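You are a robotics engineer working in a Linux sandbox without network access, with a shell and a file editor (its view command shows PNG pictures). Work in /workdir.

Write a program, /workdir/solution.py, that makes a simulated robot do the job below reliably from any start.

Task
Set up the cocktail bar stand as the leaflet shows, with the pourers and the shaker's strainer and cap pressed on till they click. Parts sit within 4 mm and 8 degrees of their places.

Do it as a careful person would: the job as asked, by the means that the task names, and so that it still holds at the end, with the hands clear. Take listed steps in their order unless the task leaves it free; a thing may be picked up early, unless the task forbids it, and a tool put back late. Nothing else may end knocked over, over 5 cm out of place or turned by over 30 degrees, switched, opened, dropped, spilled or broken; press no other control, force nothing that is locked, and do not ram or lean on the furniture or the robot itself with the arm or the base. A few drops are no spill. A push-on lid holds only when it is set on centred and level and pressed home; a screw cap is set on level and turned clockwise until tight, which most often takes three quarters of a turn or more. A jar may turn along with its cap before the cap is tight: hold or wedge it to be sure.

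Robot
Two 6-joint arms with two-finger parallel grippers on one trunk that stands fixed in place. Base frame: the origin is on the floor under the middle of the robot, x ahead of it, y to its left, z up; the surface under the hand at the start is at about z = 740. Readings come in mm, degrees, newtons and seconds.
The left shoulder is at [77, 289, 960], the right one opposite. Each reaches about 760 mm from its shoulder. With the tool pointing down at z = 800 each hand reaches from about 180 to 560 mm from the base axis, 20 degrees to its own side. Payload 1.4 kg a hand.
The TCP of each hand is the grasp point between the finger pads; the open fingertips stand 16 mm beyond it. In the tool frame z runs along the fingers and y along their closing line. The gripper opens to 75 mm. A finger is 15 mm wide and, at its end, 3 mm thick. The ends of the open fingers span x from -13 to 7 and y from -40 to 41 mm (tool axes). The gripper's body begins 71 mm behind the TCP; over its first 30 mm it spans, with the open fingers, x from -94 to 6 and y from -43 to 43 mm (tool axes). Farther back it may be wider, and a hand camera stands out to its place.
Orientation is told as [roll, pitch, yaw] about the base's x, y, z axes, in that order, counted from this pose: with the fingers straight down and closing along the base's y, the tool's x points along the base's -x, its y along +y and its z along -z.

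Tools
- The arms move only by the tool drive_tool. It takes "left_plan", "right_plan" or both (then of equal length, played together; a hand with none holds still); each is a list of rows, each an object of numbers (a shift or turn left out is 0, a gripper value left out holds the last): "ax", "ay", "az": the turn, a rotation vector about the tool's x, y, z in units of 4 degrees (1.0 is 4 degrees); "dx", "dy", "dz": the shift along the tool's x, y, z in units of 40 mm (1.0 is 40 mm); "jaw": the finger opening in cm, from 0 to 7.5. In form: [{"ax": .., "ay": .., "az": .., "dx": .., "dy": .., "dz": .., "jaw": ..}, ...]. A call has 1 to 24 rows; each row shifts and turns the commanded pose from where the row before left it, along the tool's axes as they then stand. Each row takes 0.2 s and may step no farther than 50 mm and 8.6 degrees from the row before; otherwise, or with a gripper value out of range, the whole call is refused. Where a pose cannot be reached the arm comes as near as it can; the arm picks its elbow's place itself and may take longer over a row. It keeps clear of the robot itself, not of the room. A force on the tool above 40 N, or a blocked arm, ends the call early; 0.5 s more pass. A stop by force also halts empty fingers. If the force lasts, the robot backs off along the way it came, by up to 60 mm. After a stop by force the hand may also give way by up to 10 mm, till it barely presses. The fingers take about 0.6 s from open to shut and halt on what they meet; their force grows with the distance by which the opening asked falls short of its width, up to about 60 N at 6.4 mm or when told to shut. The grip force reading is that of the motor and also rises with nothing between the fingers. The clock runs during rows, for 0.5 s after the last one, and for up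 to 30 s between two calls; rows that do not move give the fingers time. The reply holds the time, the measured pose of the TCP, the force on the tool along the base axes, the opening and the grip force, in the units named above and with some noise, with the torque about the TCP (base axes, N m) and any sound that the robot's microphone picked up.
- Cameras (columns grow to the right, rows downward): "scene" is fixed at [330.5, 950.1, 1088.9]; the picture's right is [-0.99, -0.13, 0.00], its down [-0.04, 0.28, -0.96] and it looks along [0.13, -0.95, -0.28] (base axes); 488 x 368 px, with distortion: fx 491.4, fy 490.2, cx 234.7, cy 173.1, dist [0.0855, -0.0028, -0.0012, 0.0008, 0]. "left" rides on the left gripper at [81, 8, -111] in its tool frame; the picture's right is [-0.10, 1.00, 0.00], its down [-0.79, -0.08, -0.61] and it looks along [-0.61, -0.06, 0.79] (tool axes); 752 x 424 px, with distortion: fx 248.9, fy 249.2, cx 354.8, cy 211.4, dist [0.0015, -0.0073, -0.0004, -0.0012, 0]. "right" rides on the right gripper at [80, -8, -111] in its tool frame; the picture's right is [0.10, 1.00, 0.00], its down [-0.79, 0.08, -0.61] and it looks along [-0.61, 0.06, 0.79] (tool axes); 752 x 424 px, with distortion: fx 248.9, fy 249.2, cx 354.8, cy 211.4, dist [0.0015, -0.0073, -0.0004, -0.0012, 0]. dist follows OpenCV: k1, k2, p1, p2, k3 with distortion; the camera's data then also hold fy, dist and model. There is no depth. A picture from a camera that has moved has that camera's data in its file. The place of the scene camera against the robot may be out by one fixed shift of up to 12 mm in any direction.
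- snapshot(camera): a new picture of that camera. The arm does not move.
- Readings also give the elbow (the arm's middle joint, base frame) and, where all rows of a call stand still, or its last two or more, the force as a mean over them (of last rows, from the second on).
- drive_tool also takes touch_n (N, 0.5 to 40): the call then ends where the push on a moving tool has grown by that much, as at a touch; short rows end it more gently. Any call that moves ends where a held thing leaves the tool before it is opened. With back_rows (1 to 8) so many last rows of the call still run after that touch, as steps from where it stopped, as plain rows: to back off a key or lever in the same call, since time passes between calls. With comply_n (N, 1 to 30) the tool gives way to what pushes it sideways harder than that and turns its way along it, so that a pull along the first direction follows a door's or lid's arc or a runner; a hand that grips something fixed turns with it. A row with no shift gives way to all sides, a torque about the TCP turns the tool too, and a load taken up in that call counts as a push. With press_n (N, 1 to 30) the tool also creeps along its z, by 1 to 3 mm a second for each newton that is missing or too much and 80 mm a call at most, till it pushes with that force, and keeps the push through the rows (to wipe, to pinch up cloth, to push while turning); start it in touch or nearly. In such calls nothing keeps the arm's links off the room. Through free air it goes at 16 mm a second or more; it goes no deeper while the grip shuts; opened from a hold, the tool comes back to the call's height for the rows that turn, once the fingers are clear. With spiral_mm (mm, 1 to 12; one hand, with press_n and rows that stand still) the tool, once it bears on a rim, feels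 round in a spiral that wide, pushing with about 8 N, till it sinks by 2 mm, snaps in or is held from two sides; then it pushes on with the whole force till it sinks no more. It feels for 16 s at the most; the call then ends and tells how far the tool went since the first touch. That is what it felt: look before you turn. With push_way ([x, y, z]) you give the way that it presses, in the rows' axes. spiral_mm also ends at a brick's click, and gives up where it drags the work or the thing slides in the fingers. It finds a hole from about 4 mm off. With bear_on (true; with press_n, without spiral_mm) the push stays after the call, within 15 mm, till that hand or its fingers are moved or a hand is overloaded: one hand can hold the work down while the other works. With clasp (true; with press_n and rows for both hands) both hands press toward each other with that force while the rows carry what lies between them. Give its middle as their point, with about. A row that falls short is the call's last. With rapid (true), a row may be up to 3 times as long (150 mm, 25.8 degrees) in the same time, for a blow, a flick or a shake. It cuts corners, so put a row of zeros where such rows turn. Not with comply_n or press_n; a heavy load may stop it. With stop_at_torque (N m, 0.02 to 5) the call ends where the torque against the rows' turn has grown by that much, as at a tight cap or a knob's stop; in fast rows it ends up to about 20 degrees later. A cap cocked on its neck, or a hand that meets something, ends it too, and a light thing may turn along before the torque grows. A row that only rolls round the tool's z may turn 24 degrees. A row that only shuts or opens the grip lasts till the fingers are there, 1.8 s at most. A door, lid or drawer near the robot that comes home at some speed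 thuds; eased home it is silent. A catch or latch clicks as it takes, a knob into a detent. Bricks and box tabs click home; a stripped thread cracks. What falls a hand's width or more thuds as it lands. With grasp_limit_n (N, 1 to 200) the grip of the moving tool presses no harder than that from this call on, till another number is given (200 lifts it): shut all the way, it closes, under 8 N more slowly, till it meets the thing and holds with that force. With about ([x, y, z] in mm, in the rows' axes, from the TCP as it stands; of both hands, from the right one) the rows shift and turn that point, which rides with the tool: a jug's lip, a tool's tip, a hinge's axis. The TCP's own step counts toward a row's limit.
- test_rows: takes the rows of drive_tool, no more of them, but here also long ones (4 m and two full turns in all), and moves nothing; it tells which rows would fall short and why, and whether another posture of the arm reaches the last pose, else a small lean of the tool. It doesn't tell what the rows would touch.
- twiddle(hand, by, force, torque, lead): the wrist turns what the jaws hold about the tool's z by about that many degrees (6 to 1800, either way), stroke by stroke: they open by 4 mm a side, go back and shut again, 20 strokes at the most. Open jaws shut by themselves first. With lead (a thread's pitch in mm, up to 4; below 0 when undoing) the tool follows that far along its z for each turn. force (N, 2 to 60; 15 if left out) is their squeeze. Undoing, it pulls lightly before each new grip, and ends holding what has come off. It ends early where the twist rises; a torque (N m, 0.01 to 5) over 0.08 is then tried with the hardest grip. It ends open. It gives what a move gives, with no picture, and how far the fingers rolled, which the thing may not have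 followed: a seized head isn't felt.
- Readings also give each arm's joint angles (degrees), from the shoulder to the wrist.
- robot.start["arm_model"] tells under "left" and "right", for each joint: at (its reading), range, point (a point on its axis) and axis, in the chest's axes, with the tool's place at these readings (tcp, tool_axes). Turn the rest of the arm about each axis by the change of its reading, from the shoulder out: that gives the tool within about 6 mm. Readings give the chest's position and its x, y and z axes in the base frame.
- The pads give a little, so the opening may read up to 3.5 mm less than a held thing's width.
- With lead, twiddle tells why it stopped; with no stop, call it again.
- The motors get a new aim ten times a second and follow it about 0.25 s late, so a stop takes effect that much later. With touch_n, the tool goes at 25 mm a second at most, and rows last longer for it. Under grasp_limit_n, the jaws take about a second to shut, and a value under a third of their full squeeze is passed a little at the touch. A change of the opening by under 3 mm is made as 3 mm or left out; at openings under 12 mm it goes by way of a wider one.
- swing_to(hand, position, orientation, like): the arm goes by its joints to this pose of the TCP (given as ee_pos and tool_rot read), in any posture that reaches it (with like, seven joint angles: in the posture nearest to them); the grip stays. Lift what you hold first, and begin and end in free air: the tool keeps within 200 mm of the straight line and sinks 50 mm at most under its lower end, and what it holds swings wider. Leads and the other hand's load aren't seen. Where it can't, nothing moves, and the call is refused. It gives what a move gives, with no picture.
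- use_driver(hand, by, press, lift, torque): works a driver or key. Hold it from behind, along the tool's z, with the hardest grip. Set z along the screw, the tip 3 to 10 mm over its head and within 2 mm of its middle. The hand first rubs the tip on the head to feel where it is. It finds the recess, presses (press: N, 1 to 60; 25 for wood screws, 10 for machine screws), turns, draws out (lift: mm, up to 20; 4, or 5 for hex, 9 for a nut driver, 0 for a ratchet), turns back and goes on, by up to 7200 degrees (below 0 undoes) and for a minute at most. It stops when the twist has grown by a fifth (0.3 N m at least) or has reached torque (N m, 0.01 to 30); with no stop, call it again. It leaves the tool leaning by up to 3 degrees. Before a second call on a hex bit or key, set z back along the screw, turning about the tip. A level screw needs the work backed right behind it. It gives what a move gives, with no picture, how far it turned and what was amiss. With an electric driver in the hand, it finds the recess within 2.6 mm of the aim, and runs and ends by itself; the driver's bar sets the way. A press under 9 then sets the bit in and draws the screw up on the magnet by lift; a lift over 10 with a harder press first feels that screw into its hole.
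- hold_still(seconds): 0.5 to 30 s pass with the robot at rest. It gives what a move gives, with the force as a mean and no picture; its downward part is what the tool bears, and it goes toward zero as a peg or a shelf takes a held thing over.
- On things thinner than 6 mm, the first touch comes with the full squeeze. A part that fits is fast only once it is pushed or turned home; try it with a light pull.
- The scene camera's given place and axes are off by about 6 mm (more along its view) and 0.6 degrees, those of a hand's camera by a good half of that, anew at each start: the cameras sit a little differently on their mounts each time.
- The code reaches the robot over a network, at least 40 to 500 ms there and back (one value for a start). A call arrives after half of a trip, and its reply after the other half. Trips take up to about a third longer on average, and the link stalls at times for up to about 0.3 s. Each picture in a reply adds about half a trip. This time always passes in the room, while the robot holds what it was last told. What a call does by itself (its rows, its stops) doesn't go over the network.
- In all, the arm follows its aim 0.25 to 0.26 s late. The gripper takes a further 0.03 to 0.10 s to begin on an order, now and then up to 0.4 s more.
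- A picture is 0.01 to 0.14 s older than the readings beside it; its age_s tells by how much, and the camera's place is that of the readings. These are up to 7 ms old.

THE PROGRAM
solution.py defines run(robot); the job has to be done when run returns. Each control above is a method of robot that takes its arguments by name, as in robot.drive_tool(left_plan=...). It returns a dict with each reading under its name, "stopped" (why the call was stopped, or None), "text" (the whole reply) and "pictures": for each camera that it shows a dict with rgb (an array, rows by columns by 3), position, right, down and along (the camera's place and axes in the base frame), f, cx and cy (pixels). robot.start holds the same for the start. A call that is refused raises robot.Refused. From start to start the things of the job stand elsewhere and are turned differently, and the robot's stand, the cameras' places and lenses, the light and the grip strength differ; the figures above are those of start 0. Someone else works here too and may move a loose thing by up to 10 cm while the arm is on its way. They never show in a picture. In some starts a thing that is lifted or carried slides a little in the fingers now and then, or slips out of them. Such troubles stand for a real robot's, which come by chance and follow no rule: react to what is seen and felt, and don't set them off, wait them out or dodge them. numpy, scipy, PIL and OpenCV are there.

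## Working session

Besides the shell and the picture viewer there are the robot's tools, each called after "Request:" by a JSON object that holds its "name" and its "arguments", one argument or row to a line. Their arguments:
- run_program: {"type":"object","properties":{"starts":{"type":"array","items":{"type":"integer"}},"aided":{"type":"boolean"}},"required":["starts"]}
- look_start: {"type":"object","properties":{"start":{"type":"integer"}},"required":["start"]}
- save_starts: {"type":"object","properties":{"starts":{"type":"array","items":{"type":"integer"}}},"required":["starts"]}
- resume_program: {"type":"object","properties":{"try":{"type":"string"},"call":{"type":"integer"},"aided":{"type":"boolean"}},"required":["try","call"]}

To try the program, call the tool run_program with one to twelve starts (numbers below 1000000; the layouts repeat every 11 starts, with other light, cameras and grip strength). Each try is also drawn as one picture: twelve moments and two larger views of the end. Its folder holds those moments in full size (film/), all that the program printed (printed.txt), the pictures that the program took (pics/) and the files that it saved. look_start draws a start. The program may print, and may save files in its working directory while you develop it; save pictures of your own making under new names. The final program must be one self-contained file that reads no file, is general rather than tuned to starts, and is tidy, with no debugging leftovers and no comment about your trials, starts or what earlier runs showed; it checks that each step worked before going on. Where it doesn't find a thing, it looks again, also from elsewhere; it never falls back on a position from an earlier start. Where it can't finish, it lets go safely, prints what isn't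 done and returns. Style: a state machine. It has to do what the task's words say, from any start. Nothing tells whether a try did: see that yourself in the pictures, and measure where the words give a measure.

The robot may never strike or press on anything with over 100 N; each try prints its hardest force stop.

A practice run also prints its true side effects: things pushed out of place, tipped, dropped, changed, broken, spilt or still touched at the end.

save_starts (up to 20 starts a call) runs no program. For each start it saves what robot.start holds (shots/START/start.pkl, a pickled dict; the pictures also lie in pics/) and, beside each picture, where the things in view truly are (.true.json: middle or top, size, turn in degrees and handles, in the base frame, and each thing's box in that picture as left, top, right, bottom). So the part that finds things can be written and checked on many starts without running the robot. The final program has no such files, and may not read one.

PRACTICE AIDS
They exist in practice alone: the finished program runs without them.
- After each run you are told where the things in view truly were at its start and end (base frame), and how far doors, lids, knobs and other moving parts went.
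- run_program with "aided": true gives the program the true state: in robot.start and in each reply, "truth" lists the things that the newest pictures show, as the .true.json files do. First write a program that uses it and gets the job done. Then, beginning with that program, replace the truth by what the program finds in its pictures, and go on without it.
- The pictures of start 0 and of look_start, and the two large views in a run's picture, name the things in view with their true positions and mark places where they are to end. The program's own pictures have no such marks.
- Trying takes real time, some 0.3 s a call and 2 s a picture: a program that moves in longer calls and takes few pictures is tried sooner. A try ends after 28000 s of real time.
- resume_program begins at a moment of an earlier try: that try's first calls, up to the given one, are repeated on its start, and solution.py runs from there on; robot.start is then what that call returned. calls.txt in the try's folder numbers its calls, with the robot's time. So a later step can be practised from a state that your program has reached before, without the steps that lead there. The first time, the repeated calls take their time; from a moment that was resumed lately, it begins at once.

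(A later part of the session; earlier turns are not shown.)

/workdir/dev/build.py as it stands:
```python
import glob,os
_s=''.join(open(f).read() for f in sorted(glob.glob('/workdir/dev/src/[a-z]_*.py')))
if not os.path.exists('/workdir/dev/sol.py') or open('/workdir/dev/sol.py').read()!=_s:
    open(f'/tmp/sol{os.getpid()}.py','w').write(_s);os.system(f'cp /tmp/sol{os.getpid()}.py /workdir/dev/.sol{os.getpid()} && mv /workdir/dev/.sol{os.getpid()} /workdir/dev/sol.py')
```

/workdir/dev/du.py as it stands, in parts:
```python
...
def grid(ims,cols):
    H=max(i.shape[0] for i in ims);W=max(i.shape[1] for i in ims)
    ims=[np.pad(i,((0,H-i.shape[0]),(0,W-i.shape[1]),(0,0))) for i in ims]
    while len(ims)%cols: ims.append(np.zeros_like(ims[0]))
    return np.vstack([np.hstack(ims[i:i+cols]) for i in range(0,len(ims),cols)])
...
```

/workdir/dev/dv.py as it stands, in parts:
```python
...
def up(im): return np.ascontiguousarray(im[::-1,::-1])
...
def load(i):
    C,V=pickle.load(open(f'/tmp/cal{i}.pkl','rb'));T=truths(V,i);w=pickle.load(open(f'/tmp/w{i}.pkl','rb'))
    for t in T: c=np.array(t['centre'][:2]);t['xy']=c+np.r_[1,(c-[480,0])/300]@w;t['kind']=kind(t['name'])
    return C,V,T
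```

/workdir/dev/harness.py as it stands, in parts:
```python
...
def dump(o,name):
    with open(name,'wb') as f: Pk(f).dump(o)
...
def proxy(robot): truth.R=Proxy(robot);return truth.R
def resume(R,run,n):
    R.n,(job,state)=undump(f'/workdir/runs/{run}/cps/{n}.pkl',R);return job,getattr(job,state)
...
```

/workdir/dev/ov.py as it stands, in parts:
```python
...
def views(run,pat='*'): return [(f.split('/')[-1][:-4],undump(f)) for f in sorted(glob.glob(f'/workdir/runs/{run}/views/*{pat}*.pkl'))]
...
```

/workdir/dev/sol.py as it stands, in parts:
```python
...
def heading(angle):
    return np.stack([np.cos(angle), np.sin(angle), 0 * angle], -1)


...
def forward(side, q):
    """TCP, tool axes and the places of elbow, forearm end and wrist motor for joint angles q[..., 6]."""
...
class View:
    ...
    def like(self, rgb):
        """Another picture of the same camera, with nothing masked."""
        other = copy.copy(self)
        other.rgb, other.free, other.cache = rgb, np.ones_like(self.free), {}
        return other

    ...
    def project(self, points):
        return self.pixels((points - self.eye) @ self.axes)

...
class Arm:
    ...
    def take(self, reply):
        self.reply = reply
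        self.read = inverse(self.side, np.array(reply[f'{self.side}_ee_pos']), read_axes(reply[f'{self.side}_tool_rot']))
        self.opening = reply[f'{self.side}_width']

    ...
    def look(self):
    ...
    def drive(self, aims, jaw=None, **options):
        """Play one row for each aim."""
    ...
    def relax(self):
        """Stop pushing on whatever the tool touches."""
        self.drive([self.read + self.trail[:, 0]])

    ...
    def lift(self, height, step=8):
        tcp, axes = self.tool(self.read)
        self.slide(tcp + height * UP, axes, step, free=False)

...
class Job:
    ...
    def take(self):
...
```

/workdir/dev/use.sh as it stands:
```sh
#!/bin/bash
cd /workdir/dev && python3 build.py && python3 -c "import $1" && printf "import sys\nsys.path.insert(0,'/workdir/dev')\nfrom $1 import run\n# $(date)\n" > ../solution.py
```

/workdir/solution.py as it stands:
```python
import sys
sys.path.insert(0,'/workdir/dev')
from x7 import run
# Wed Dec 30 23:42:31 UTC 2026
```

```bash
cd /workdir/dev; cat > x8.py <<'E'
from harness import *
def run(robot):
    R=proxy(robot);job,state=resume(R,'024_start1',160);arm=job.arm
    np.set_printoptions(precision=2,suppress=True,linewidth=170)
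    d=np.degrees
    print('q',d(arm.read),'trail',d(arm.trail).T)
    arm.lift(25);arm.take(R.hold_still(seconds=1))
    log=[]
    for j,(step,n) in enumerate([(.08,14),(.25,16),(.12,14),(.15,14),(.15,14),(.15,12)]):
        q0=arm.read.copy()
        for s in (-1,1,-1):
            out=[]
            for k in range(n):
                a=arm.aim.copy();a[j]+=s*np.radians(step);arm.drive([a]);log.append((j,s,arm.aim.copy(),arm.read.copy()))
                out.append(f'{d(arm.aim-q0)[j]:.2f}>{d(arm.read-q0)[j]:.2f}')
            print(j,s,' '.join(out),'others',d(arm.read-q0))
        r=arm.read.copy();arm.take(R.hold_still(seconds=3));print(' creep',d(arm.read-r))
    pickle.dump(log,open('log.pkl','wb'))
E
./use.sh x8
```

```text
(no output)
```

Request:
{"name": "resume_program", "arguments": {
  "try": "024_start1",
  "call": 160,
  "aided": true
}}

```text
start 1: the program ran to its end; ended at 507 s after 260 calls; force stops 0; side effects: bar pourer0 is still touched; picture: runs/025_start1/film.png
truly, at the start (base frame, mm): orange bitters bottle middle [596.0, 350.0, 787.0], turned -60.0 degrees; green bitters bottle middle [374.0, 217.0, 787.0], turned 161.0 degrees; red bitters bottle middle [352.0, 320.0, 787.0], turned 128.0 degrees; olive pick middle [455.0, -387.0, 789.0], turned -94.0 degrees; olive pick middle [451.0, -431.0, 789.0], turned -94.0 degrees; olive pick middle [521.0, -240.0, 789.0], turned -95.0 degrees; olive pick middle [515.0, -285.0, 789.0], turned -94.0 degrees; steel stirrer middle [514.0, -347.0, 819.0], turned -94.0 degrees; wooden muddler middle [506.0, -414.0, 815.0], turned -94.0 degrees; olive jar middle [516.0, 254.0, 774.0], turned 45.0 degrees; steel jigger middle [330.0, 135.0, 765.0], turned 160.0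 degrees; shaker tin middle [267.0, -246.0, 790.0], turned -172.0 degrees; brass pourer middle [578.0, -320.0, 750.0], turned 100.0 degrees; brass pourer middle [335.0, -60.0, 750.0], turned -72.0 degrees; brass pourer middle [400.0, -304.0, 750.0], turned -77.0 degrees; shaker strainer middle [233.0, -419.0, 762.0], turned 171.0 degrees
truly, at the end (base frame, mm): orange bitters bottle middle [484.0, 123.0, 803.0], turned -89.0 degrees; green bitters bottle middle [484.0, 58.0, 803.0], turned -90.0 degrees; red bitters bottle middle [485.0, -5.0, 803.0], turned -85.0 degrees; olive pick middle [455.0, -387.0, 789.0], turned -94.0 degrees; olive pick middle [451.0, -431.0, 789.0], turned -94.0 degrees; olive pick middle [521.0, -240.0, 789.0], turned -95.0 degrees; olive pick middle [515.0, -285.0, 789.0], turned -94.0 degrees; steel stirrer middle [514.0, -347.0, 819.0], turned -94.0 degrees; wooden muddler middle [506.0, -414.0, 815.0], turned -94.0 degrees; olive jar middle [516.0, 254.0, 774.0], turned 45.0 degrees; steel jigger middle [330.0, 135.0, 765.0], turned 160.0 degrees; shaker tin middle [267.0, -246.0, 790.0], turned -172.0 degrees; brass pourer middle [498.0, 55.0, 965.0], turned 151.0 degrees; brass pourer middle [291.0, -1.0, 750.0], turned -156.0 degrees; brass pourer middle [400.0, -304.0, 750.0], turned -77.0 degrees; shaker strainer middle [233.0, -419.0, 762.0], turned 171.0 degrees
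.09 -0.04 -0.03 -0.71]
2 1 -1.36>-2.34 -1.24>-1.61 -1.12>-0.60 -1.00>-0.73 -0.88>-0.74 -0.76>-0.07 -0.64>-0.23 -0.52>1.06 -0.40>0.80 -0.28>1.53 -0.16>0.66 -0.04>1.42 0.08>1.41 0.20>1.40 others [-0.04 -0.84  1.4  -2.13 -0.06 -1.03]
2 -1 0.08>1.40 -0.04>-1.17 -0.16>-1.76 -0.28>-1.87 -0.40>-0.94 -0.52>-1.91 -0.64>-1.94 -0.76>-1.17 -0.88>-1.60 -1.00>-1.75 -1.12>-0.68 -1.24>-1.65 -1.36>-1.24 -1.48>-1.65 others [-0.09 -0.58 -1.65 -0.22 -0.1  -0.47]
 creep [-0.   -0.   -0.02  0.02 -0.02  0.01]
3 -1 -0.66>-0.01 -0.81>-0.10 -0.96>-0.21 -1.11>-0.71 -1.26>-1.39 -1.41>-2.25 -1.56>-1.52 -1.71>-1.17 -1.86>-1.13 -2.01>-1.11 -2.16>-1.16 -2.31>-1.76 -2.46>-1.92 -2.61>-2.74 others [-0.01 -0.37  0.47 -2.74 -0.05 -0.49]
3 1 -2.46>-2.74 -2.31>-3.64 -2.16>-3.65 -2.01>-3.65 -1.86>-3.63 -1.71>-3.63 -1.56>-0.21 -1.41>0.17 -1.26>1.10 -1.11>0.62 -0.96>0.62 -0.81>0.62 -0.66>0.47 -0.51>0.32 others [-0.03 -0.27 -1.04  0.32  0.05  0.01]
3 -1 -0.66>0.57 -0.81>0.57 -0.96>0.57 -1.11>0.40 -1.26>0.43 -1.41>0.43 -1.56>-0.77 -1.71>-0.76 -1.86>-0.74 -2.01>-0.74 -2.16>-0.75 -2.31>-1.19 -2.46>-1.28 -2.61>-1.41 others [-0.07 -0.38 -0.85 -1.41 -0.05 -0.17]
 creep [-0.01  0.02 -0.11 -0.1   0.03  0.09]
4 -1 -0.35>0.00 -0.50>-0.03 -0.65>-0.03 -0.80>-0.05 -0.95>-0.05 -1.10>-0.06 -1.25>-0.09 -1.40>-0.13 -1.55>-0.13 -1.70>-0.30 -1.85>-0.37 -2.00>-0.64 -2.15>-0.66 -2.30>-1.19 others [ 0.02  0.34  2.19 -1.48 -1.19 -0.21]
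4 1 -2.15>-1.20 -2.00>-1.14 -1.85>-1.20 -1.70>-1.12 -1.55>-1.13 -1.40>-1.14 -1.25>-1.10 -1.10>-1.10 -0.95>-1.10 -0.80>-1.10 -0.65>-1.09 -0.50>-1.09 -0.35>-1.11 -0.20>-1.04 others [-0.    0.   -1.41  0.48 -1.04 -0.05]
4 -1 -0.35>-1.07 -0.50>-1.05 -0.65>-1.12 -0.80>-1.11 -0.95>-1.06 -1.10>-1.06 -1.25>-1.13 -1.40>-1.13 -1.55>-1.08 -1.70>-1.17 -1.85>-1.15 -2.00>-1.16 -2.15>-1.20 -2.30>-1.15 others [-0.02  0.08  2.27 -1.68 -1.15 -0.15]
 creep [ 0.06  0.79 -1.78  1.68 -0.21  0.62]
5 -1 -0.87>-0.41 -1.02>-0.41 -1.17>-0.50 -1.32>-0.92 -1.47>-1.38 -1.62>-0.94 -1.77>-1.42 -1.92>-1.42 -2.07>-1.94 -2.22>-1.61 -2.37>-1.58 -2.52>-1.53 others [ 0.01 -0.48 -0.07 -0.37 -0.01 -1.53]
5 1 -2.37>-1.64 -2.22>-2.08 -2.07>-2.22 -1.92>-2.21 -1.77>-2.21 -1.62>-1.42 -1.47>-1.10 -1.32>-1.19 -1.17>-1.61 -1.02>-1.30 -0.87>-1.75 -0.72>-0.49 others [-0.04 -0.53 -1.98  0.12 -0.11 -0.49]
5 -1 -0.87>-0.33 -1.02>-0.39 -1.17>-0.36 -1.32>-0.79 -1.47>-0.60 -1.62>-0.35 -1.77>-0.91 -1.92>-0.90 -2.07>-0.90 -2.22>-0.90 -2.37>-0.98 -2.52>-1.02 others [-0.02 -0.57 -0.62  0.33 -0.13 -1.02]
 creep [-0.   -0.   -0.03  0.02 -0.02  0.01]
```

```bash
cd /workdir; head -c 3000 runs/025_start1/printed.txt; sed -n '160,175p;200,215p' runs/025_start1/calls.txt | tr '\n' ';'
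```

```text
q [ 60.7   78.23  37.41  65.87 -74.43 -84.23] trail [[ 0.13  0.06 -0.15 -0.11 -0.15 -0.01]
 [ 0.3   1.19  0.57  0.56  0.8   0.77]]
0 -1 -0.03>-0.00 -0.11>-0.01 -0.19>-0.05 -0.27>-0.05 -0.35>-0.09 -0.43>-0.10 -0.51>-0.12 -0.59>-0.15 -0.67>-0.35 -0.75>-0.36 -0.83>-0.39 -0.91>-0.58 -0.99>-0.61 -1.07>-0.69 others [-0.69 -1.35  2.13 -0.39 -0.05 -1.03]
0 1 -0.99>-0.69 -0.91>-0.69 -0.83>-0.66 -0.75>-0.64 -0.67>-0.63 -0.59>-0.62 -0.51>-0.54 -0.43>-0.52 -0.35>-0.46 -0.27>-0.44 -0.19>-0.37 -0.11>-0.33 -0.03>-0.33 0.05>-0.31 others [-0.31 -0.93 -0.1   1.63  0.06  0.03]
0 -1 -0.03>-0.31 -0.11>-0.32 -0.19>-0.33 -0.27>-0.35 -0.35>-0.36 -0.43>-0.45 -0.51>-0.52 -0.59>-0.54 -0.67>-0.58 -0.75>-0.60 -0.83>-0.64 -0.91>-0.64 -0.99>-0.68 -1.07>-0.68 others [-0.68 -1.13 -0.13  1.45 -0.03 -0.05]
 creep [-0.04 -0.18  0.37 -0.32 -0.   -0.14]
1 -1 -0.31>0.06 -0.56>0.23 -0.81>0.07 -1.06>-0.14 -1.31>-0.24 -1.56>-0.38 -1.81>-0.52 -2.06>-0.47 -2.31>-0.46 -2.56>-0.37 -2.81>-1.29 -3.06>-1.18 -3.31>-0.87 -3.56>-1.64 -3.81>-1.71 -4.06>-2.20 others [-0.11 -2.2  -0.47  0.72 -0.12  0.41]
1 1 -3.81>-2.56 -3.56>-2.42 -3.31>-2.33 -3.06>-2.07 -2.81>-2.17 -2.56>-2.67 -2.31>-2.54 -2.06>-2.24 -1.81>-2.59 -1.56>-1.46 -1.31>-1.51 -1.06>-1.38 -0.81>-1.27 -0.56>-1.24 -0.31>-1.09 -0.06>0.28 others [-0.15  0.28 -3.57  2.26  0.06  0.65]
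1 -1 -0.31>0.15 -0.56>0.26 -0.81>-0.26 -1.06>-0.16 -1.31>-0.24 -1.56>0.09 -1.81>-0.08 -2.06>-0.32 -2.31>-0.64 -2.56>-0.80 -2.81>-1.07 -3.06>-0.74 -3.31>-1.01 -3.56>-1.18 -3.81>-1.54 -4.06>-2.44 others [-0.22 -2.44 -0.55  0.75 -0.14  0.62]
 creep [ 0.03  0.02 -0.36  0.32 -0.01  0.24]
2 -1 0.08>0.75 -0.04>0.62 -0.16>-0.29 -0.28>-0.30 -0.40>0.01 -0.52>-0.23 -0.64>0.65 -0.76>-1.13 -0.88>-1.00 -1.00>-0.27 -1.12>-0.29 -1.24>-0.29 -1.36>-0.32 -1.48>-3.09 others [-0.1  -0.72 -3.09 -0.04 -0.03 -0.71]
2 1 -1.36>-2.34 -1.24>-1.61 -1.12>-0.60 -1.00>-0.73 -0.88>-0.74 -0.76>-0.07 -0.64>-0.23 -0.52>1.06 -0.40>0.80 -0.28>1.53 -0.16>0.66 -0.04>1.42 0.08>1.41 0.20>1.40 others [-0.04 -0.84  1.4  -2.13 -0.06 -1.03]
2 -1 0.08>1.40 -0.04>-1.17 -0.16>-1.76 -0.28>-1.87 -0.40>-0.94 -0.52>-1.91 -0.64>-1.94 -0.76>-1.17 -0.88>-1.60 -1.00>-1.75 -1.12>-0.68 -1.24>-1.65 -1.36>-1.24 -1.48>-1.65 others [-0.09 -0.58 -1.65 -0.22 -0.1  -0.47]
 creep [-0.   -0.   -0.02  0.02 -0.02  0.01]
3 -1 -0.66>-0.01 -0.81>-0.10 -0.96>-0.21 -1.11>-0.71 -1.26>-1.39 -1.41>-2.25 -1.56>-1.52 -1.71>-1.17 -1.86>-1.13 -2.01>-1.11 -2.16>-1.16 -2.31>-1.76 -2.46>-1.92 -2.61>-2.74 others [-0.01 -0.37  0.47 -2.74 -0.05 -0.49]
3 1 -2.46>-2.74 -2.31>-3.64 -2.16>-3.65 -2.01>-3.65 -1.86>-3.63 -1.71>-3.63 -1.56>-0.21 -1.41>0.17 -1.26>1.10 -1.11>0.62 -0.96>0.62 -0.81>0.62 -0.66>0.47 -0.51>0.32 others [-0.03 -0.27 -1.04  0.32  0.05  0.01]
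3 -1 -0.66>0.57 -0.81>0.57 -0.96>0.57 -1.11>0.40 -1.26>0.43 -1.41>0.43 -1.56>-0.77 -1.71>-0.76 -1.86>-0.74 -2.01>-0.74 -2.16>-0.75 -2.31>-1.19 -2.46>-1.28 -2.61>-1.41 others [-0.07 -0.38 -0.85 -1.41 -0.05 -0.17]
 creep [-0.01  0.02 -0.11 -0.1   0.03  0.09]
4 -1 -0.35>0.00 -0.50>-0.03 -0.65>-0.03 -0160 282.9 s drive_tool;161 284.3 s drive_tool;162 285.9 s hold_still;163 286.6 s drive_tool;164 287.4 s drive_tool;165 288.3 s drive_tool;166 289.1 s drive_tool;167 290.1 s drive_tool;168 290.8 s drive_tool;169 291.6 s drive_tool;170 292.4 s drive_tool;171 293.4 s drive_tool;172 294.1 s drive_tool;173 294.9 s drive_tool;174 295.9 s drive_tool;175 296.6 s drive_tool;200 316.1 s drive_tool;201 316.9 s drive_tool;202 317.6 s drive_tool;203 318.4 s drive_tool;204 319.2 s drive_tool;205 322.7 s hold_still;206 323.5 s drive_tool;207 324.3 s drive_tool;208 325.1 s drive_tool;209 325.8 s drive_tool;210 326.6 s drive_tool;211 327.4 s drive_tool;212 328.1 s drive_tool;213 328.9 s drive_tool;214 329.7 s drive_tool;215 330.7 s drive_tool;
```

```bash
cd /workdir/dev; sed -i "s/'024_start1',160/'024_start1',584/" x8.py; ./use.sh x8
```

```text
(no output)
```

Request:
{"name": "resume_program", "arguments": {
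  "try": "024_start1",
  "call": 584,
  "aided": true
}}

```text
start 1: the program ran to its end; ended at 1017 s after 260 calls; force stops 0; side effects: bar pick2 is still touched; picture: runs/026_start1/film.png
truly, at the start (base frame, mm): orange bitters bottle middle [596.0, 350.0, 787.0], turned -60.0 degrees; green bitters bottle middle [374.0, 217.0, 787.0], turned 161.0 degrees; red bitters bottle middle [352.0, 320.0, 787.0], turned 128.0 degrees; olive pick middle [455.0, -387.0, 789.0], turned -94.0 degrees; olive pick middle [451.0, -431.0, 789.0], turned -94.0 degrees; olive pick middle [521.0, -240.0, 789.0], turned -95.0 degrees; olive pick middle [515.0, -285.0, 789.0], turned -94.0 degrees; steel stirrer middle [514.0, -347.0, 819.0], turned -94.0 degrees; wooden muddler middle [506.0, -414.0, 815.0], turned -94.0 degrees; olive jar middle [516.0, 254.0, 774.0], turned 45.0 degrees; steel jigger middle [330.0, 135.0, 765.0], turned 160.0 degrees; shaker tin middle [267.0, -246.0, 790.0], turned -172.0 degrees; brass pourer middle [578.0, -320.0, 750.0], turned 100.0 degrees; brass pourer middle [335.0, -60.0, 750.0], turned -72.0 degrees; brass pourer middle [400.0, -304.0, 750.0], turned -77.0 degrees; shaker strainer middle [233.0, -419.0, 762.0], turned 171.0 degrees
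truly, at the end (base frame, mm): orange bitters bottle middle [484.0, 123.0, 803.0], turned -89.0 degrees; green bitters bottle middle [485.0, 59.0, 803.0], turned -90.0 degrees; red bitters bottle middle [485.0, -6.0, 803.0], turned -74.0 degrees; olive pick middle [440.0, 147.0, 913.0], turned -48.0 degrees; steel stirrer middle [473.0, -91.0, 775.0], turned 83.0 degrees; wooden muddler middle [500.0, -48.0, 843.0], turned -12.0 degrees; olive jar middle [410.0, -24.0, 792.0], turned 44.0 degrees; steel jigger middle [407.0, -126.0, 785.0], turned 117.0 degrees; shaker tin middle [484.0, -120.0, 808.0], turned -133.0 degrees; brass pourer middle [541.0, 78.0, 750.0], turned 173.0 degrees; brass pourer middle [291.0, -1.0, 750.0], turned -156.0 degrees; brass pourer middle [485.0, -6.0, 861.0], turned -77.0 degrees; shaker strainer middle [484.0, -120.0, 871.0], turned 170.0 degrees; shaker cap middle [484.0, -120.0, 893.0], turned -57.0 degrees; bar stand middle [449.0, 0.0, 756.0], turned -90.0 degrees; leaflet middle [774.0, 10.0, 873.0], turned -99.0 degrees
15 -1.6   0.15 -0.13  0.01]
2 1 -2.45>-1.63 -2.33>-1.67 -2.21>-1.70 -2.09>-1.57 -1.97>-1.59 -1.85>-1.62 -1.73>-1.23 -1.61>-1.14 -1.49>-0.97 -1.37>-1.05 -1.25>-0.55 -1.13>-0.49 -1.01>-0.07 -0.89>0.00 others [-0.06 -0.42  0.    0.12  0.03 -0.05]
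2 -1 -1.01>0.11 -1.13>-0.15 -1.25>-0.10 -1.37>-0.12 -1.49>0.08 -1.61>-0.27 -1.73>-0.50 -1.85>-0.59 -1.97>-0.72 -2.09>-0.60 -2.21>-0.43 -2.33>-0.55 -2.45>-1.42 -2.57>-1.49 others [-0.02 -0.71 -1.49 -0.1  -0.17  0.04]
 creep [ 0.01 -0.03 -0.07  0.01 -0.    0.  ]
3 -1 0.53>-0.02 0.38>0.01 0.23>0.15 0.08>0.16 -0.07>0.01 -0.22>-0.00 -0.37>0.02 -0.52>-0.15 -0.67>-0.16 -0.82>-0.40 -0.97>-0.51 -1.12>-0.49 -1.27>-0.94 -1.42>-0.92 others [-0.08 -0.03 -0.16 -0.92  0.04 -0.07]
3 1 -1.27>-0.88 -1.12>-0.97 -0.97>-1.14 -0.82>-1.06 -0.67>-1.27 -0.52>-1.03 -0.37>-1.11 -0.22>-1.17 -0.07>-1.05 0.08>-1.18 0.23>-1.16 0.38>-0.97 0.53>-1.04 0.68>-0.76 others [-0.02 -0.05  0.21 -0.76  0.01 -0.02]
3 -1 0.53>-0.97 0.38>-0.93 0.23>-0.91 0.08>-0.82 -0.07>-0.82 -0.22>-0.65 -0.37>-0.77 -0.52>-0.81 -0.67>-0.86 -0.82>-0.86 -0.97>-0.77 -1.12>-0.75 -1.27>-1.16 -1.42>-1.19 others [-0.06 -0.12 -0.39 -1.19  0.02 -0.06]
 creep [-0.01 -0.09  0.17 -0.17  0.01 -0.01]
4 -1 0.14>0.00 -0.01>-0.06 -0.16>-0.05 -0.31>-0.12 -0.46>-0.09 -0.61>-0.77 -0.76>-0.81 -0.91>-0.87 -1.06>-0.70 -1.21>-1.20 -1.36>-1.11 -1.51>-1.84 -1.66>-1.69 -1.81>-1.76 others [-0.02  0.02 -0.02 -0.18 -1.76  0.05]
4 1 -1.66>-1.84 -1.51>-1.85 -1.36>-1.85 -1.21>-1.77 -1.06>-1.69 -0.91>-1.69 -0.76>-1.69 -0.61>-1.65 -0.46>-1.65 -0.31>-1.36 -0.16>-1.33 -0.01>-1.13 0.14>-1.14 0.29>-1.14 others [ 0.06 -0.11  0.16 -0.34 -1.14  0.04]
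4 -1 0.14>-1.14 -0.01>-1.14 -0.16>-1.12 -0.31>-1.15 -0.46>-1.12 -0.61>-1.16 -0.76>-1.23 -0.91>-1.25 -1.06>-1.27 -1.21>-1.27 -1.36>-1.22 -1.51>-1.31 -1.66>-1.30 -1.81>-2.02 others [ 0.17 -0.19  0.34 -0.43 -2.02  0.12]
 creep [-0.02  0.01 -0.09  0.07 -0.08 -0.02]
5 -1 0.00>-0.00 -0.15>-0.06 -0.30>-0.07 -0.45>-0.07 -0.60>-0.08 -0.75>-0.13 -0.90>-0.19 -1.05>-0.69 -1.20>-0.68 -1.35>-0.68 -1.50>-1.09 -1.65>-1.10 others [-0.12 -0.11  0.47 -0.45  0.06 -1.1 ]
5 1 -1.50>-1.12 -1.35>-1.11 -1.20>-1.13 -1.05>-1.04 -0.90>-1.04 -0.75>-1.07 -0.60>-1.07 -0.45>-0.95 -0.30>-0.95 -0.15>-0.61 0.00>-0.48 0.15>-0.48 others [-0.06 -0.07  0.2  -0.37  0.06 -0.48]
5 -1 0.00>-0.48 -0.15>-0.48 -0.30>-0.42 -0.45>-0.49 -0.60>-0.55 -0.75>-0.55 -0.90>-0.55 -1.05>-0.53 -1.20>-0.53 -1.35>-0.95 -1.50>-0.93 -1.65>-0.90 others [-0.05 -0.25  0.31 -0.52 -0.03 -0.9 ]
 creep [-0.04  0.01 -0.06  0.04  0.1  -0.1 ]
```

```bash
cd /workdir; head -c 3400 runs/026_start1/printed.txt
```

```text
q [53.33 47.46 64.55 32.8  -1.95  0.35] trail [[-0.04  0.08 -0.56 -0.13  0.19 -0.04]
 [ 0.37  1.36  0.92  0.64  0.67  0.55]]
0 -1 0.17>0.00 0.09>0.01 0.01>-0.02 -0.07>-0.02 -0.15>-0.12 -0.23>-0.17 -0.31>-0.22 -0.39>-0.24 -0.47>-0.22 -0.55>-0.24 -0.63>-0.30 -0.71>-0.37 -0.79>-0.40 -0.87>-0.40 others [-0.4  -0.46  0.27 -0.21  0.04  0.08]
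0 1 -0.79>-0.42 -0.71>-0.41 -0.63>-0.39 -0.55>-0.36 -0.47>-0.32 -0.39>-0.26 -0.31>-0.23 -0.23>-0.22 -0.15>-0.16 -0.07>-0.10 0.01>-0.14 0.09>-0.08 0.17>-0.06 0.25>-0.05 others [-0.05 -0.64  0.17 -0.12  0.09  0.28]
0 -1 0.17>-0.05 0.09>-0.06 0.01>-0.08 -0.07>-0.18 -0.15>-0.13 -0.23>-0.23 -0.31>-0.27 -0.39>-0.26 -0.47>-0.36 -0.55>-0.38 -0.63>-0.39 -0.71>-0.41 -0.79>-0.43 -0.87>-0.45 others [-0.45 -0.72 -0.01  0.04  0.15  0.2 ]
 creep [-0.03 -0.09  0.11 -0.12  0.02 -0.03]
1 -1 -1.16>-0.07 -1.41>-0.04 -1.66>-0.38 -1.91>-0.54 -2.16>-0.86 -2.41>-0.94 -2.66>-0.89 -2.91>-0.90 -3.16>-2.01 -3.41>-2.07 -3.66>-2.14 -3.91>-2.28 -4.16>-2.34 -4.41>-3.53 -4.66>-3.53 -4.91>-3.52 others [-0.03 -3.52  0.11  0.12 -0.27  0.03]
1 1 -4.66>-3.51 -4.41>-3.55 -4.16>-3.48 -3.91>-3.47 -3.66>-3.53 -3.41>-3.49 -3.16>-3.52 -2.91>-3.51 -2.66>-3.44 -2.41>-3.37 -2.16>-3.39 -1.91>-3.37 -1.66>-3.39 -1.41>-3.42 -1.16>-2.97 -0.91>-2.89 others [-0.12 -2.89  0.17  0.02 -0.17  0.05]
1 -1 -1.16>-2.91 -1.41>-2.91 -1.66>-2.94 -1.91>-2.92 -2.16>-2.99 -2.41>-3.03 -2.66>-3.05 -2.91>-2.97 -3.16>-2.92 -3.41>-2.97 -3.66>-2.95 -3.91>-3.01 -4.16>-3.07 -4.41>-2.94 -4.66>-3.23 -4.91>-3.22 others [-0.09 -3.22 -0.22  0.25 -0.29  0.06]
 creep [ 0.01 -0.04  0.01 -0.07 -0.    0.  ]
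2 -1 -1.01>0.01 -1.13>-0.04 -1.25>-0.19 -1.37>-0.20 -1.49>-0.32 -1.61>-0.94 -1.73>-0.91 -1.85>-0.94 -1.97>-0.94 -2.09>-1.26 -2.21>-1.06 -2.33>-1.65 -2.45>-1.58 -2.57>-1.60 others [ 0.02 -0.15 -1.6   0.15 -0.13  0.01]
2 1 -2.45>-1.63 -2.33>-1.67 -2.21>-1.70 -2.09>-1.57 -1.97>-1.59 -1.85>-1.62 -1.73>-1.23 -1.61>-1.14 -1.49>-0.97 -1.37>-1.05 -1.25>-0.55 -1.13>-0.49 -1.01>-0.07 -0.89>0.00 others [-0.06 -0.42  0.    0.12  0.03 -0.05]
2 -1 -1.01>0.11 -1.13>-0.15 -1.25>-0.10 -1.37>-0.12 -1.49>0.08 -1.61>-0.27 -1.73>-0.50 -1.85>-0.59 -1.97>-0.72 -2.09>-0.60 -2.21>-0.43 -2.33>-0.55 -2.45>-1.42 -2.57>-1.49 others [-0.02 -0.71 -1.49 -0.1  -0.17  0.04]
 creep [ 0.01 -0.03 -0.07  0.01 -0.    0.  ]
3 -1 0.53>-0.02 0.38>0.01 0.23>0.15 0.08>0.16 -0.07>0.01 -0.22>-0.00 -0.37>0.02 -0.52>-0.15 -0.67>-0.16 -0.82>-0.40 -0.97>-0.51 -1.12>-0.49 -1.27>-0.94 -1.42>-0.92 others [-0.08 -0.03 -0.16 -0.92  0.04 -0.07]
3 1 -1.27>-0.88 -1.12>-0.97 -0.97>-1.14 -0.82>-1.06 -0.67>-1.27 -0.52>-1.03 -0.37>-1.11 -0.22>-1.17 -0.07>-1.05 0.08>-1.18 0.23>-1.16 0.38>-0.97 0.53>-1.04 0.68>-0.76 others [-0.02 -0.05  0.21 -0.76  0.01 -0.02]
3 -1 0.53>-0.97 0.38>-0.93 0.23>-0.91 0.08>-0.82 -0.07>-0.82 -0.22>-0.65 -0.37>-0.77 -0.52>-0.81 -0.67>-0.86 -0.82>-0.86 -0.97>-0.77 -1.12>-0.75 -1.27>-1.16 -1.42>-1.19 others [-0.06 -0.12 -0.39 -1.19  0.02 -0.06]
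 creep [-0.01 -0.09  0.17 -0.17  0.01 -0.01]
4 -1 0.14>0.00 -0.01>-0.06 -0.16>-0.05 -0.31>-0.12 -0.46>-0.09 -0.61>-0.77 -0.76>-0.81 -0.91>-0.87 -1.06>-0.70 -1.21>-1.20 -1.36>-1.11 -1.51>-1.84 -1.66>-1.69 -1.81>-1.76 others [-0.02  0.02 -0.02 -0.18 -1.76  0.05]
4 1 -1.66>-1.84 -1.51>-1.85 -1.36>-1.85 -1.21>-1.77 -1.06>-1.69 -0.91>-1.69 -0.76>-1.69 -0.61>-1.65 -0.46>-1.65 -0.31>-1.36 -0.16>-1.33 -0.01>-1.13 0.14>-1.14 0.29>-1.14 others [ 0.06 -0.11  0.16 -0.34 -1.14  0.04]
4 -1 0.14>-1.1
```

```bash
cd /workdir/dev; ls ../runs/024_start1/views | grep -n "stirrer\|pick" | head -30 | tr '\n' ' '; cat > t.py <<'E'
from ov import *
L=views('024_start1','stirrer')[1:7]+views('024_start1','pick')[1:7]
ims=[]
for name,v in L:
    w=v.like(v.rgb);w.eye,w.axes=v.mount;c=w.project(v.held.at(8.));r=28;k=330/(2*r)
    M=np.array([[k,0,-k*(c[0]-r)],[0,k,-k*(c[1]-r)]]);im=cv2.warpAffine(((v.rgb/255.)**.6*255).astype(np.uint8),M,(330,330),flags=cv2.INTER_CUBIC)
    u=w.project(v.held.foot)*k+M[:,2];cv2.circle(im,tuple(u.round().astype(int).tolist()),2,(0,255,255),-1)
    im=up(im);cv2.putText(im,name,(3,14),0,.45,(255,255,0));ims.append(im)
jpg(grid(ims,4))
E
python3 t.py
```

```text
93:093_pre_stirrer.pkl 94:094_held_stirrer.pkl 95:095_over_stirrer.pkl 96:096_try_stirrer.pkl 97:097_over_stirrer.pkl 98:098_try_stirrer.pkl 99:099_over_stirrer.pkl 100:100_try_stirrer.pkl 101:101_over_stirrer.pkl 102:102_try_stirrer.pkl 103:103_over_stirrer.pkl 104:104_try_stirrer.pkl 117:117_pre_pick.pkl 118:118_held_pick.pkl 119:119_over_pick.pkl 120:120_try_pick.pkl 121:121_over_pick.pkl 122:122_try_pick.pkl 123:123_over_pick.pkl 124:124_try_pick.pkl 125:125_over_pick.pkl 126:126_try_pick.pkl 127:127_over_pick.pkl 128:128_try_pick.pkl 129:129_pre_pick.pkl 130:130_held_pick.pkl 131:131_over_pick.pkl 132:132_try_pick.pkl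 133:133_over_pick.pkl 134:134_try_pick.pkl 
```

View /workdir/v/a.jpg

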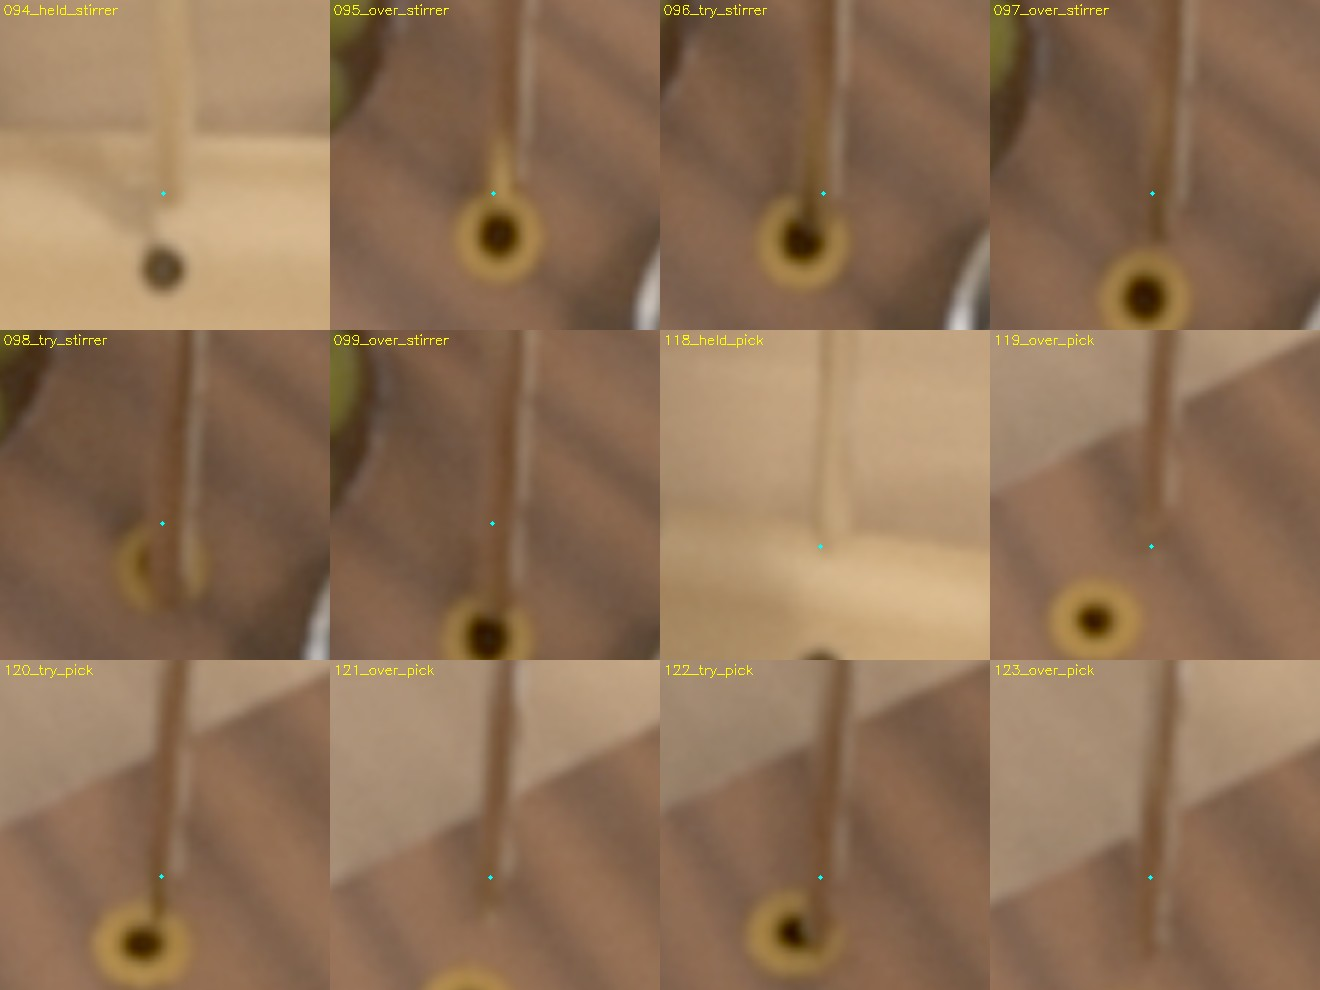

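```bash
cd /workdir/dev; cat > t.py <<'E'
from dv import *
L=pickle.load(open('../runs/026_start1/log.pkl','rb'))
j=np.array([l[0] for l in L]);A=np.array([l[2] for l in L]);Q=np.array([l[3] for l in L]);d=np.degrees
for J in (0,5):
    q=Q[j==J];a=A[j==J];q2=q.copy();q2[:,J]=q[0,J]
    p,R,_=forward('right',q2);tip=p+R@[30,0,80];out=heading(q[0,0]);
    print('joint',J,'lag',d(a-q).mean(0))
    for k in (1,2,3): print(k,d(q-q[0])[:30,k])
    print('rad',((tip-tip[0])@out)[:30].round(1));print('z',(tip-tip[0])[:30,2].round(1))
E
python3 t.py
```

```text
joint 0 lag [-0.1  -1.22 -1.15  0.78 -0.06  0.34]
1 [ 0.   -0.12 -0.13 -0.25 -0.31 -0.25 -0.23 -0.32 -0.3  -0.36 -0.39 -0.48 -0.5  -0.5  -0.5  -0.48 -0.58 -0.59 -0.56 -0.7  -0.69 -0.69 -0.61 -0.61 -0.6  -0.6  -0.69 -0.68
 -0.69 -0.67]
2 [0.   0.07 0.1  0.32 0.39 0.28 0.21 0.36 0.22 0.19 0.21 0.4  0.4  0.38 0.39 0.33 0.34 0.32 0.23 0.57 0.51 0.48 0.31 0.28 0.22 0.17 0.34 0.29 0.27 0.22]
3 [ 0.   -0.05 -0.06 -0.27 -0.27 -0.22 -0.19 -0.23 -0.21 -0.12 -0.12 -0.31 -0.3  -0.28 -0.28 -0.24 -0.25 -0.22 -0.17 -0.37 -0.31 -0.29 -0.18 -0.16 -0.11 -0.06 -0.24 -0.19
 -0.17 -0.14]
rad [0.  0.1 0.1 0.2 0.1 0.3 0.3 0.  0.6 0.5 0.4 0.6 0.6 0.6 0.5 0.6 0.9 0.8 0.9 0.4 0.5 0.5 0.7 0.7 0.8 0.8 1.  1.1 1.1 1.1]
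z [0.  0.8 0.8 1.  1.2 1.2 1.3 1.4 2.  2.6 2.7 2.9 3.  3.1 3.1 3.2 4.1 4.3 4.4 4.  4.2 4.3 4.5 4.6 4.8 5.  5.1 5.3 5.4 5.5]
joint 5 lag [-0.28 -0.39 -1.31  0.65  0.22 -0.13]
1 [ 0.    0.01  0.01  0.01  0.03  0.09  0.13 -0.    0.09 -0.02 -0.01  0.    0.02  0.05 -0.04 -0.07 -0.07 -0.01 -0.01  0.06  0.02 -0.07  0.04  0.04  0.05  0.05  0.06 -0.02
 -0.05 -0.04]
2 [ 0.    0.01 -0.01 -0.04 -0.07 -0.23 -0.35 -0.04 -0.26 -0.04  0.24  0.23  0.15  0.06  0.23  0.26  0.24  0.08  0.08 -0.07 -0.02  0.17 -0.02 -0.05 -0.07 -0.07 -0.13  0.03
  0.07  0.05]
3 [ 0.   -0.02 -0.    0.02  0.03  0.14  0.21 -0.1   0.12 -0.09 -0.22 -0.21 -0.16 -0.09 -0.28 -0.28 -0.25 -0.15 -0.15 -0.06 -0.08 -0.25 -0.16 -0.13 -0.11 -0.11 -0.07 -0.25
 -0.27 -0.24]
rad [ 0.   0.   0.   0.   0.1  0.3  0.5  0.7  0.5  0.6 -0.  -0.   0.   0.1  0.4  0.2  0.2  0.4  0.4  0.5  0.4  0.5  0.8  0.8  0.8  0.8  0.8  1.1  1.   1. ]
z [ 0.  -0.1 -0.   0.1  0.1  0.4  0.6  0.7  0.6  0.8 -1.1 -1.1 -0.9 -0.7 -0.5 -0.4 -0.3  0.   0.   0.1  0.1  0.2  0.2  0.3  0.4  0.4  0.5  0.7  0.7  0.8]
```

```bash
cd /workdir/dev; cat > x8.py <<'E'
from harness import *
def run(robot):
    R=proxy(robot);job,state=resume(R,'024_start1',584);arm=job.arm
    np.set_printoptions(precision=3,suppress=True,linewidth=170)
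    d=np.degrees
    arm.lift(25);arm.relax()
    for k in range(8):
        r=R.hold_still(seconds=.5) if k<4 else R.drive_tool(right_plan=[{'dx':0}]);arm.take(r)
        print(r['right_ee_pos'],r['right_tool_rot'],r['right_joint angles'],d(arm.read))
    print(r['text'],list(r))
    for k in range(3):
        r=R.snapshot(camera='right');p=r['pictures']['right'];print({a:b for a,b in p.items() if a in('position','right','down','along')},[a for a in r if a!='pictures'])
    v=arm.look();print(d(arm.read))
E
./use.sh x8
```

```text
(no output)
```

Request:
{"name": "resume_program", "arguments": {
  "try": "024_start1",
  "call": 584,
  "aided": false
}}

```text
start 1: the program ran to its end; ended at 805 s after 14 calls; force stops 0; side effects: bar pick2 is still touched; picture: runs/027_start1/film.png
truly, at the start (base frame, mm): orange bitters bottle middle [596.0, 350.0, 787.0], turned -60.0 degrees; green bitters bottle middle [374.0, 217.0, 787.0], turned 161.0 degrees; red bitters bottle middle [352.0, 320.0, 787.0], turned 128.0 degrees; olive pick middle [455.0, -387.0, 789.0], turned -94.0 degrees; olive pick middle [451.0, -431.0, 789.0], turned -94.0 degrees; olive pick middle [521.0, -240.0, 789.0], turned -95.0 degrees; olive pick middle [515.0, -285.0, 789.0], turned -94.0 degrees; steel stirrer middle [514.0, -347.0, 819.0], turned -94.0 degrees; wooden muddler middle [506.0, -414.0, 815.0], turned -94.0 degrees; olive jar middle [516.0, 254.0, 774.0], turned 45.0 degrees; steel jigger middle [330.0, 135.0, 765.0], turned 160.0 degrees; shaker tin middle [267.0, -246.0, 790.0], turned -172.0 degrees; brass pourer middle [578.0, -320.0, 750.0], turned 100.0 degrees; brass pourer middle [335.0, -60.0, 750.0], turned -72.0 degrees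; brass pourer middle [400.0, -304.0, 750.0], turned -77.0 degrees; shaker strainer middle [233.0, -419.0, 762.0], turned 171.0 degrees
truly, at the end (base frame, mm): orange bitters bottle middle [484.0, 123.0, 803.0], turned -89.0 degrees; green bitters bottle middle [485.0, 59.0, 803.0], turned -90.0 degrees; red bitters bottle middle [485.0, -6.0, 803.0], turned -74.0 degrees; olive pick middle [416.0, 137.0, 846.0], turned -44.0 degrees; steel stirrer middle [473.0, -91.0, 775.0], turned 83.0 degrees; wooden muddler middle [500.0, -48.0, 843.0], turned -12.0 degrees; olive jar middle [410.0, -24.0, 792.0], turned 44.0 degrees; shaker tin middle [484.0, -120.0, 808.0], turned -133.0 degrees; brass pourer middle [541.0, 78.0, 750.0], turned 173.0 degrees; brass pourer middle [291.0, -1.0, 750.0], turned -156.0 degrees; brass pourer middle [485.0, -6.0, 861.0], turned -77.0 degrees; shaker strainer middle [484.0, -120.0, 871.0], turned 170.0 degrees; shaker cap middle [484.0, -120.0, 893.0], turned -57.0 degrees; bar stand middle [449.0, 0.0, 756.0], turned -90.0 degrees; leaflet middle [774.0, 10.0, 873.0], turned -99.0 degrees; copper dish middle [550.0, 520.0, 749.0], turned -90.0 degrees
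47.1, 0.0, 60.4, 36.9, 92.0, 0.2] [53.215 47.149 60.364 36.893 -2.025  0.175]
[405.5, 152.5, 902.1] [-1.9, -35.6, 53.0] [53.2, 47.1, 0.0, 60.4, 36.9, 92.0, 0.2] [53.215 47.149 60.364 36.893 -2.025  0.175]
[405.5, 152.5, 902.1] [-1.9, -35.6, 53.0] [53.2, 47.1, 0.0, 60.4, 36.9, 92.0, 0.2] [53.215 47.149 60.364 36.893 -2.025  0.175]
[405.5, 152.5, 902.1] [-1.9, -35.6, 53.0] [53.2, 47.1, 0.0, 60.4, 36.9, 92.0, 0.2] [53.215 47.149 60.364 36.893 -2.025  0.175]
[405.5, 152.4, 902.1] [-1.9, -35.6, 53.0] [53.2, 47.1, 0.0, 60.4, 36.9, 92.0, 0.2] [53.208 47.125 60.406 36.874 -2.021  0.169]
clock: 804.9
left_ee_pos: [240.4, 539.6, 990.6]
left_tool_rot: [-0.4, -10.8, 18.7]
left_contact_force: [0.6, 0.3, -0.7]
left_mean force: [0.51, 0.3, -0.01]
left_wrist_torque: [-0.02, 0.06, -0.01]
left_width: 75.0
left_gripper_force: 0.1
left_joint angles: [-52.0, 5.9, 0.0, 94.9, 70.3, 83.8, -32.8]
left_elbow: [89.0, 337.2, 1222.9]
right_ee_pos: [405.5, 152.4, 902.1]
right_tool_rot: [-1.9, -35.6, 53.0]
right_contact_force: [2.2, 1.0, 0.3]
right_mean force: [0.91, 1.25, 0.11]
right_wrist_torque: [-0.02, 0.01, 0.0]
right_width: 13.0
right_gripper_force: 53.8
right_joint angles: [53.2, 47.1, 0.0, 60.4, 36.9, 92.0, 0.2]
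right_elbow: [187.9, -129.0, 1140.0]
right joints allow a turn about the tool's z of: [120.0, -120.0]
chest position: [-0.1, -0.0, 959.9]
chest axes: [[1.0, 0.0, 0.0], [0.0, 1.0, 0.0], [0.0, 0.0, 1.0]] ['stopped', 'text', 'clock', 'left_ee_pos', 'left_tool_rot', 'left_contact_force', 'left_mean force', 'left_wrist_torque', 'left_width', 'left_gripper_force', 'left_joint angles', 'left_elbow', 'right_ee_pos', 'right_tool_rot', 'right_contact_force', 'right_mean force', 'right_wrist_torque', 'right_width', 'right_gripper_force', 'right_joint angles', 'right_elbow', "right joints allow a turn about the tool's z of", 'chest position', 'chest axes', 'pictures']
{'position': array([330.1,  46.6, 945. ]), 'right': array([-0.83 ,  0.552, -0.084]), 'down': array([0.095, 0.287, 0.953]), 'along': array([ 0.55 ,  0.783, -0.29 ])} ['stopped', 'text', 'taken']
{'position': array([330.1,  46.6, 945. ]), 'right': array([-0.83 ,  0.552, -0.084]), 'down': array([0.095, 0.287, 0.953]), 'along': array([ 0.55 ,  0.783, -0.29 ])} ['stopped', 'text', 'taken']
{'position': array([330.1,  46.6, 945. ]), 'right': array([-0.83 ,  0.552, -0.084]), 'down': array([0.095, 0.287, 0.953]), 'along': array([ 0.55 ,  0.783, -0.29 ])} ['stopped', 'text', 'taken']
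[53.251 47.076 60.484 36.834 -2.106  0.235]
```

```bash
cd /workdir; head -c 1400 runs/027_start1/printed.txt
```

```text
[405.5, 152.5, 902.1] [-1.9, -35.6, 53.0] [53.2, 47.1, 0.0, 60.3, 36.9, 92.0, 0.2] [53.215 47.149 60.364 36.893 -2.025  0.175]
[405.5, 152.5, 902.1] [-1.9, -35.6, 53.0] [53.2, 47.1, 0.0, 60.3, 36.9, 92.0, 0.2] [53.215 47.149 60.364 36.893 -2.025  0.175]
[405.5, 152.5, 902.1] [-1.9, -35.6, 53.0] [53.2, 47.1, 0.0, 60.4, 36.9, 92.0, 0.2] [53.215 47.149 60.364 36.893 -2.025  0.175]
[405.5, 152.5, 902.1] [-1.9, -35.6, 53.0] [53.2, 47.1, 0.0, 60.4, 36.9, 92.0, 0.2] [53.215 47.149 60.364 36.893 -2.025  0.175]
[405.5, 152.5, 902.1] [-1.9, -35.6, 53.0] [53.2, 47.1, 0.0, 60.4, 36.9, 92.0, 0.2] [53.215 47.149 60.364 36.893 -2.025  0.175]
[405.5, 152.5, 902.1] [-1.9, -35.6, 53.0] [53.2, 47.1, 0.0, 60.4, 36.9, 92.0, 0.2] [53.215 47.149 60.364 36.893 -2.025  0.175]
[405.5, 152.5, 902.1] [-1.9, -35.6, 53.0] [53.2, 47.1, 0.0, 60.4, 36.9, 92.0, 0.2] [53.215 47.149 60.364 36.893 -2.025  0.175]
[405.5, 152.4, 902.1] [-1.9, -35.6, 53.0] [53.2, 47.1, 0.0, 60.4, 36.9, 92.0, 0.2] [53.208 47.125 60.406 36.874 -2.021  0.169]
clock: 804.9
left_ee_pos: [240.4, 539.6, 990.6]
left_tool_rot: [-0.4, -10.8, 18.7]
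left_contact_force: [0.6, 0.3, -0.7]
left_mean force: [0.51, 0.3, -0.01]
left_wrist_torque: [-0.02, 0.06, -0.01]
left_width: 75.0
left_gripper_force: 0.1
left_joint angles: [-52.0, 5.9, 0.0, 94.9, 70.3, 83.8, -32.8]
left_elbow: [89.0, 337.2, 1222.9]
right_ee_pos: [405.5, 152.4, 902.1]
right_tool_rot:
```

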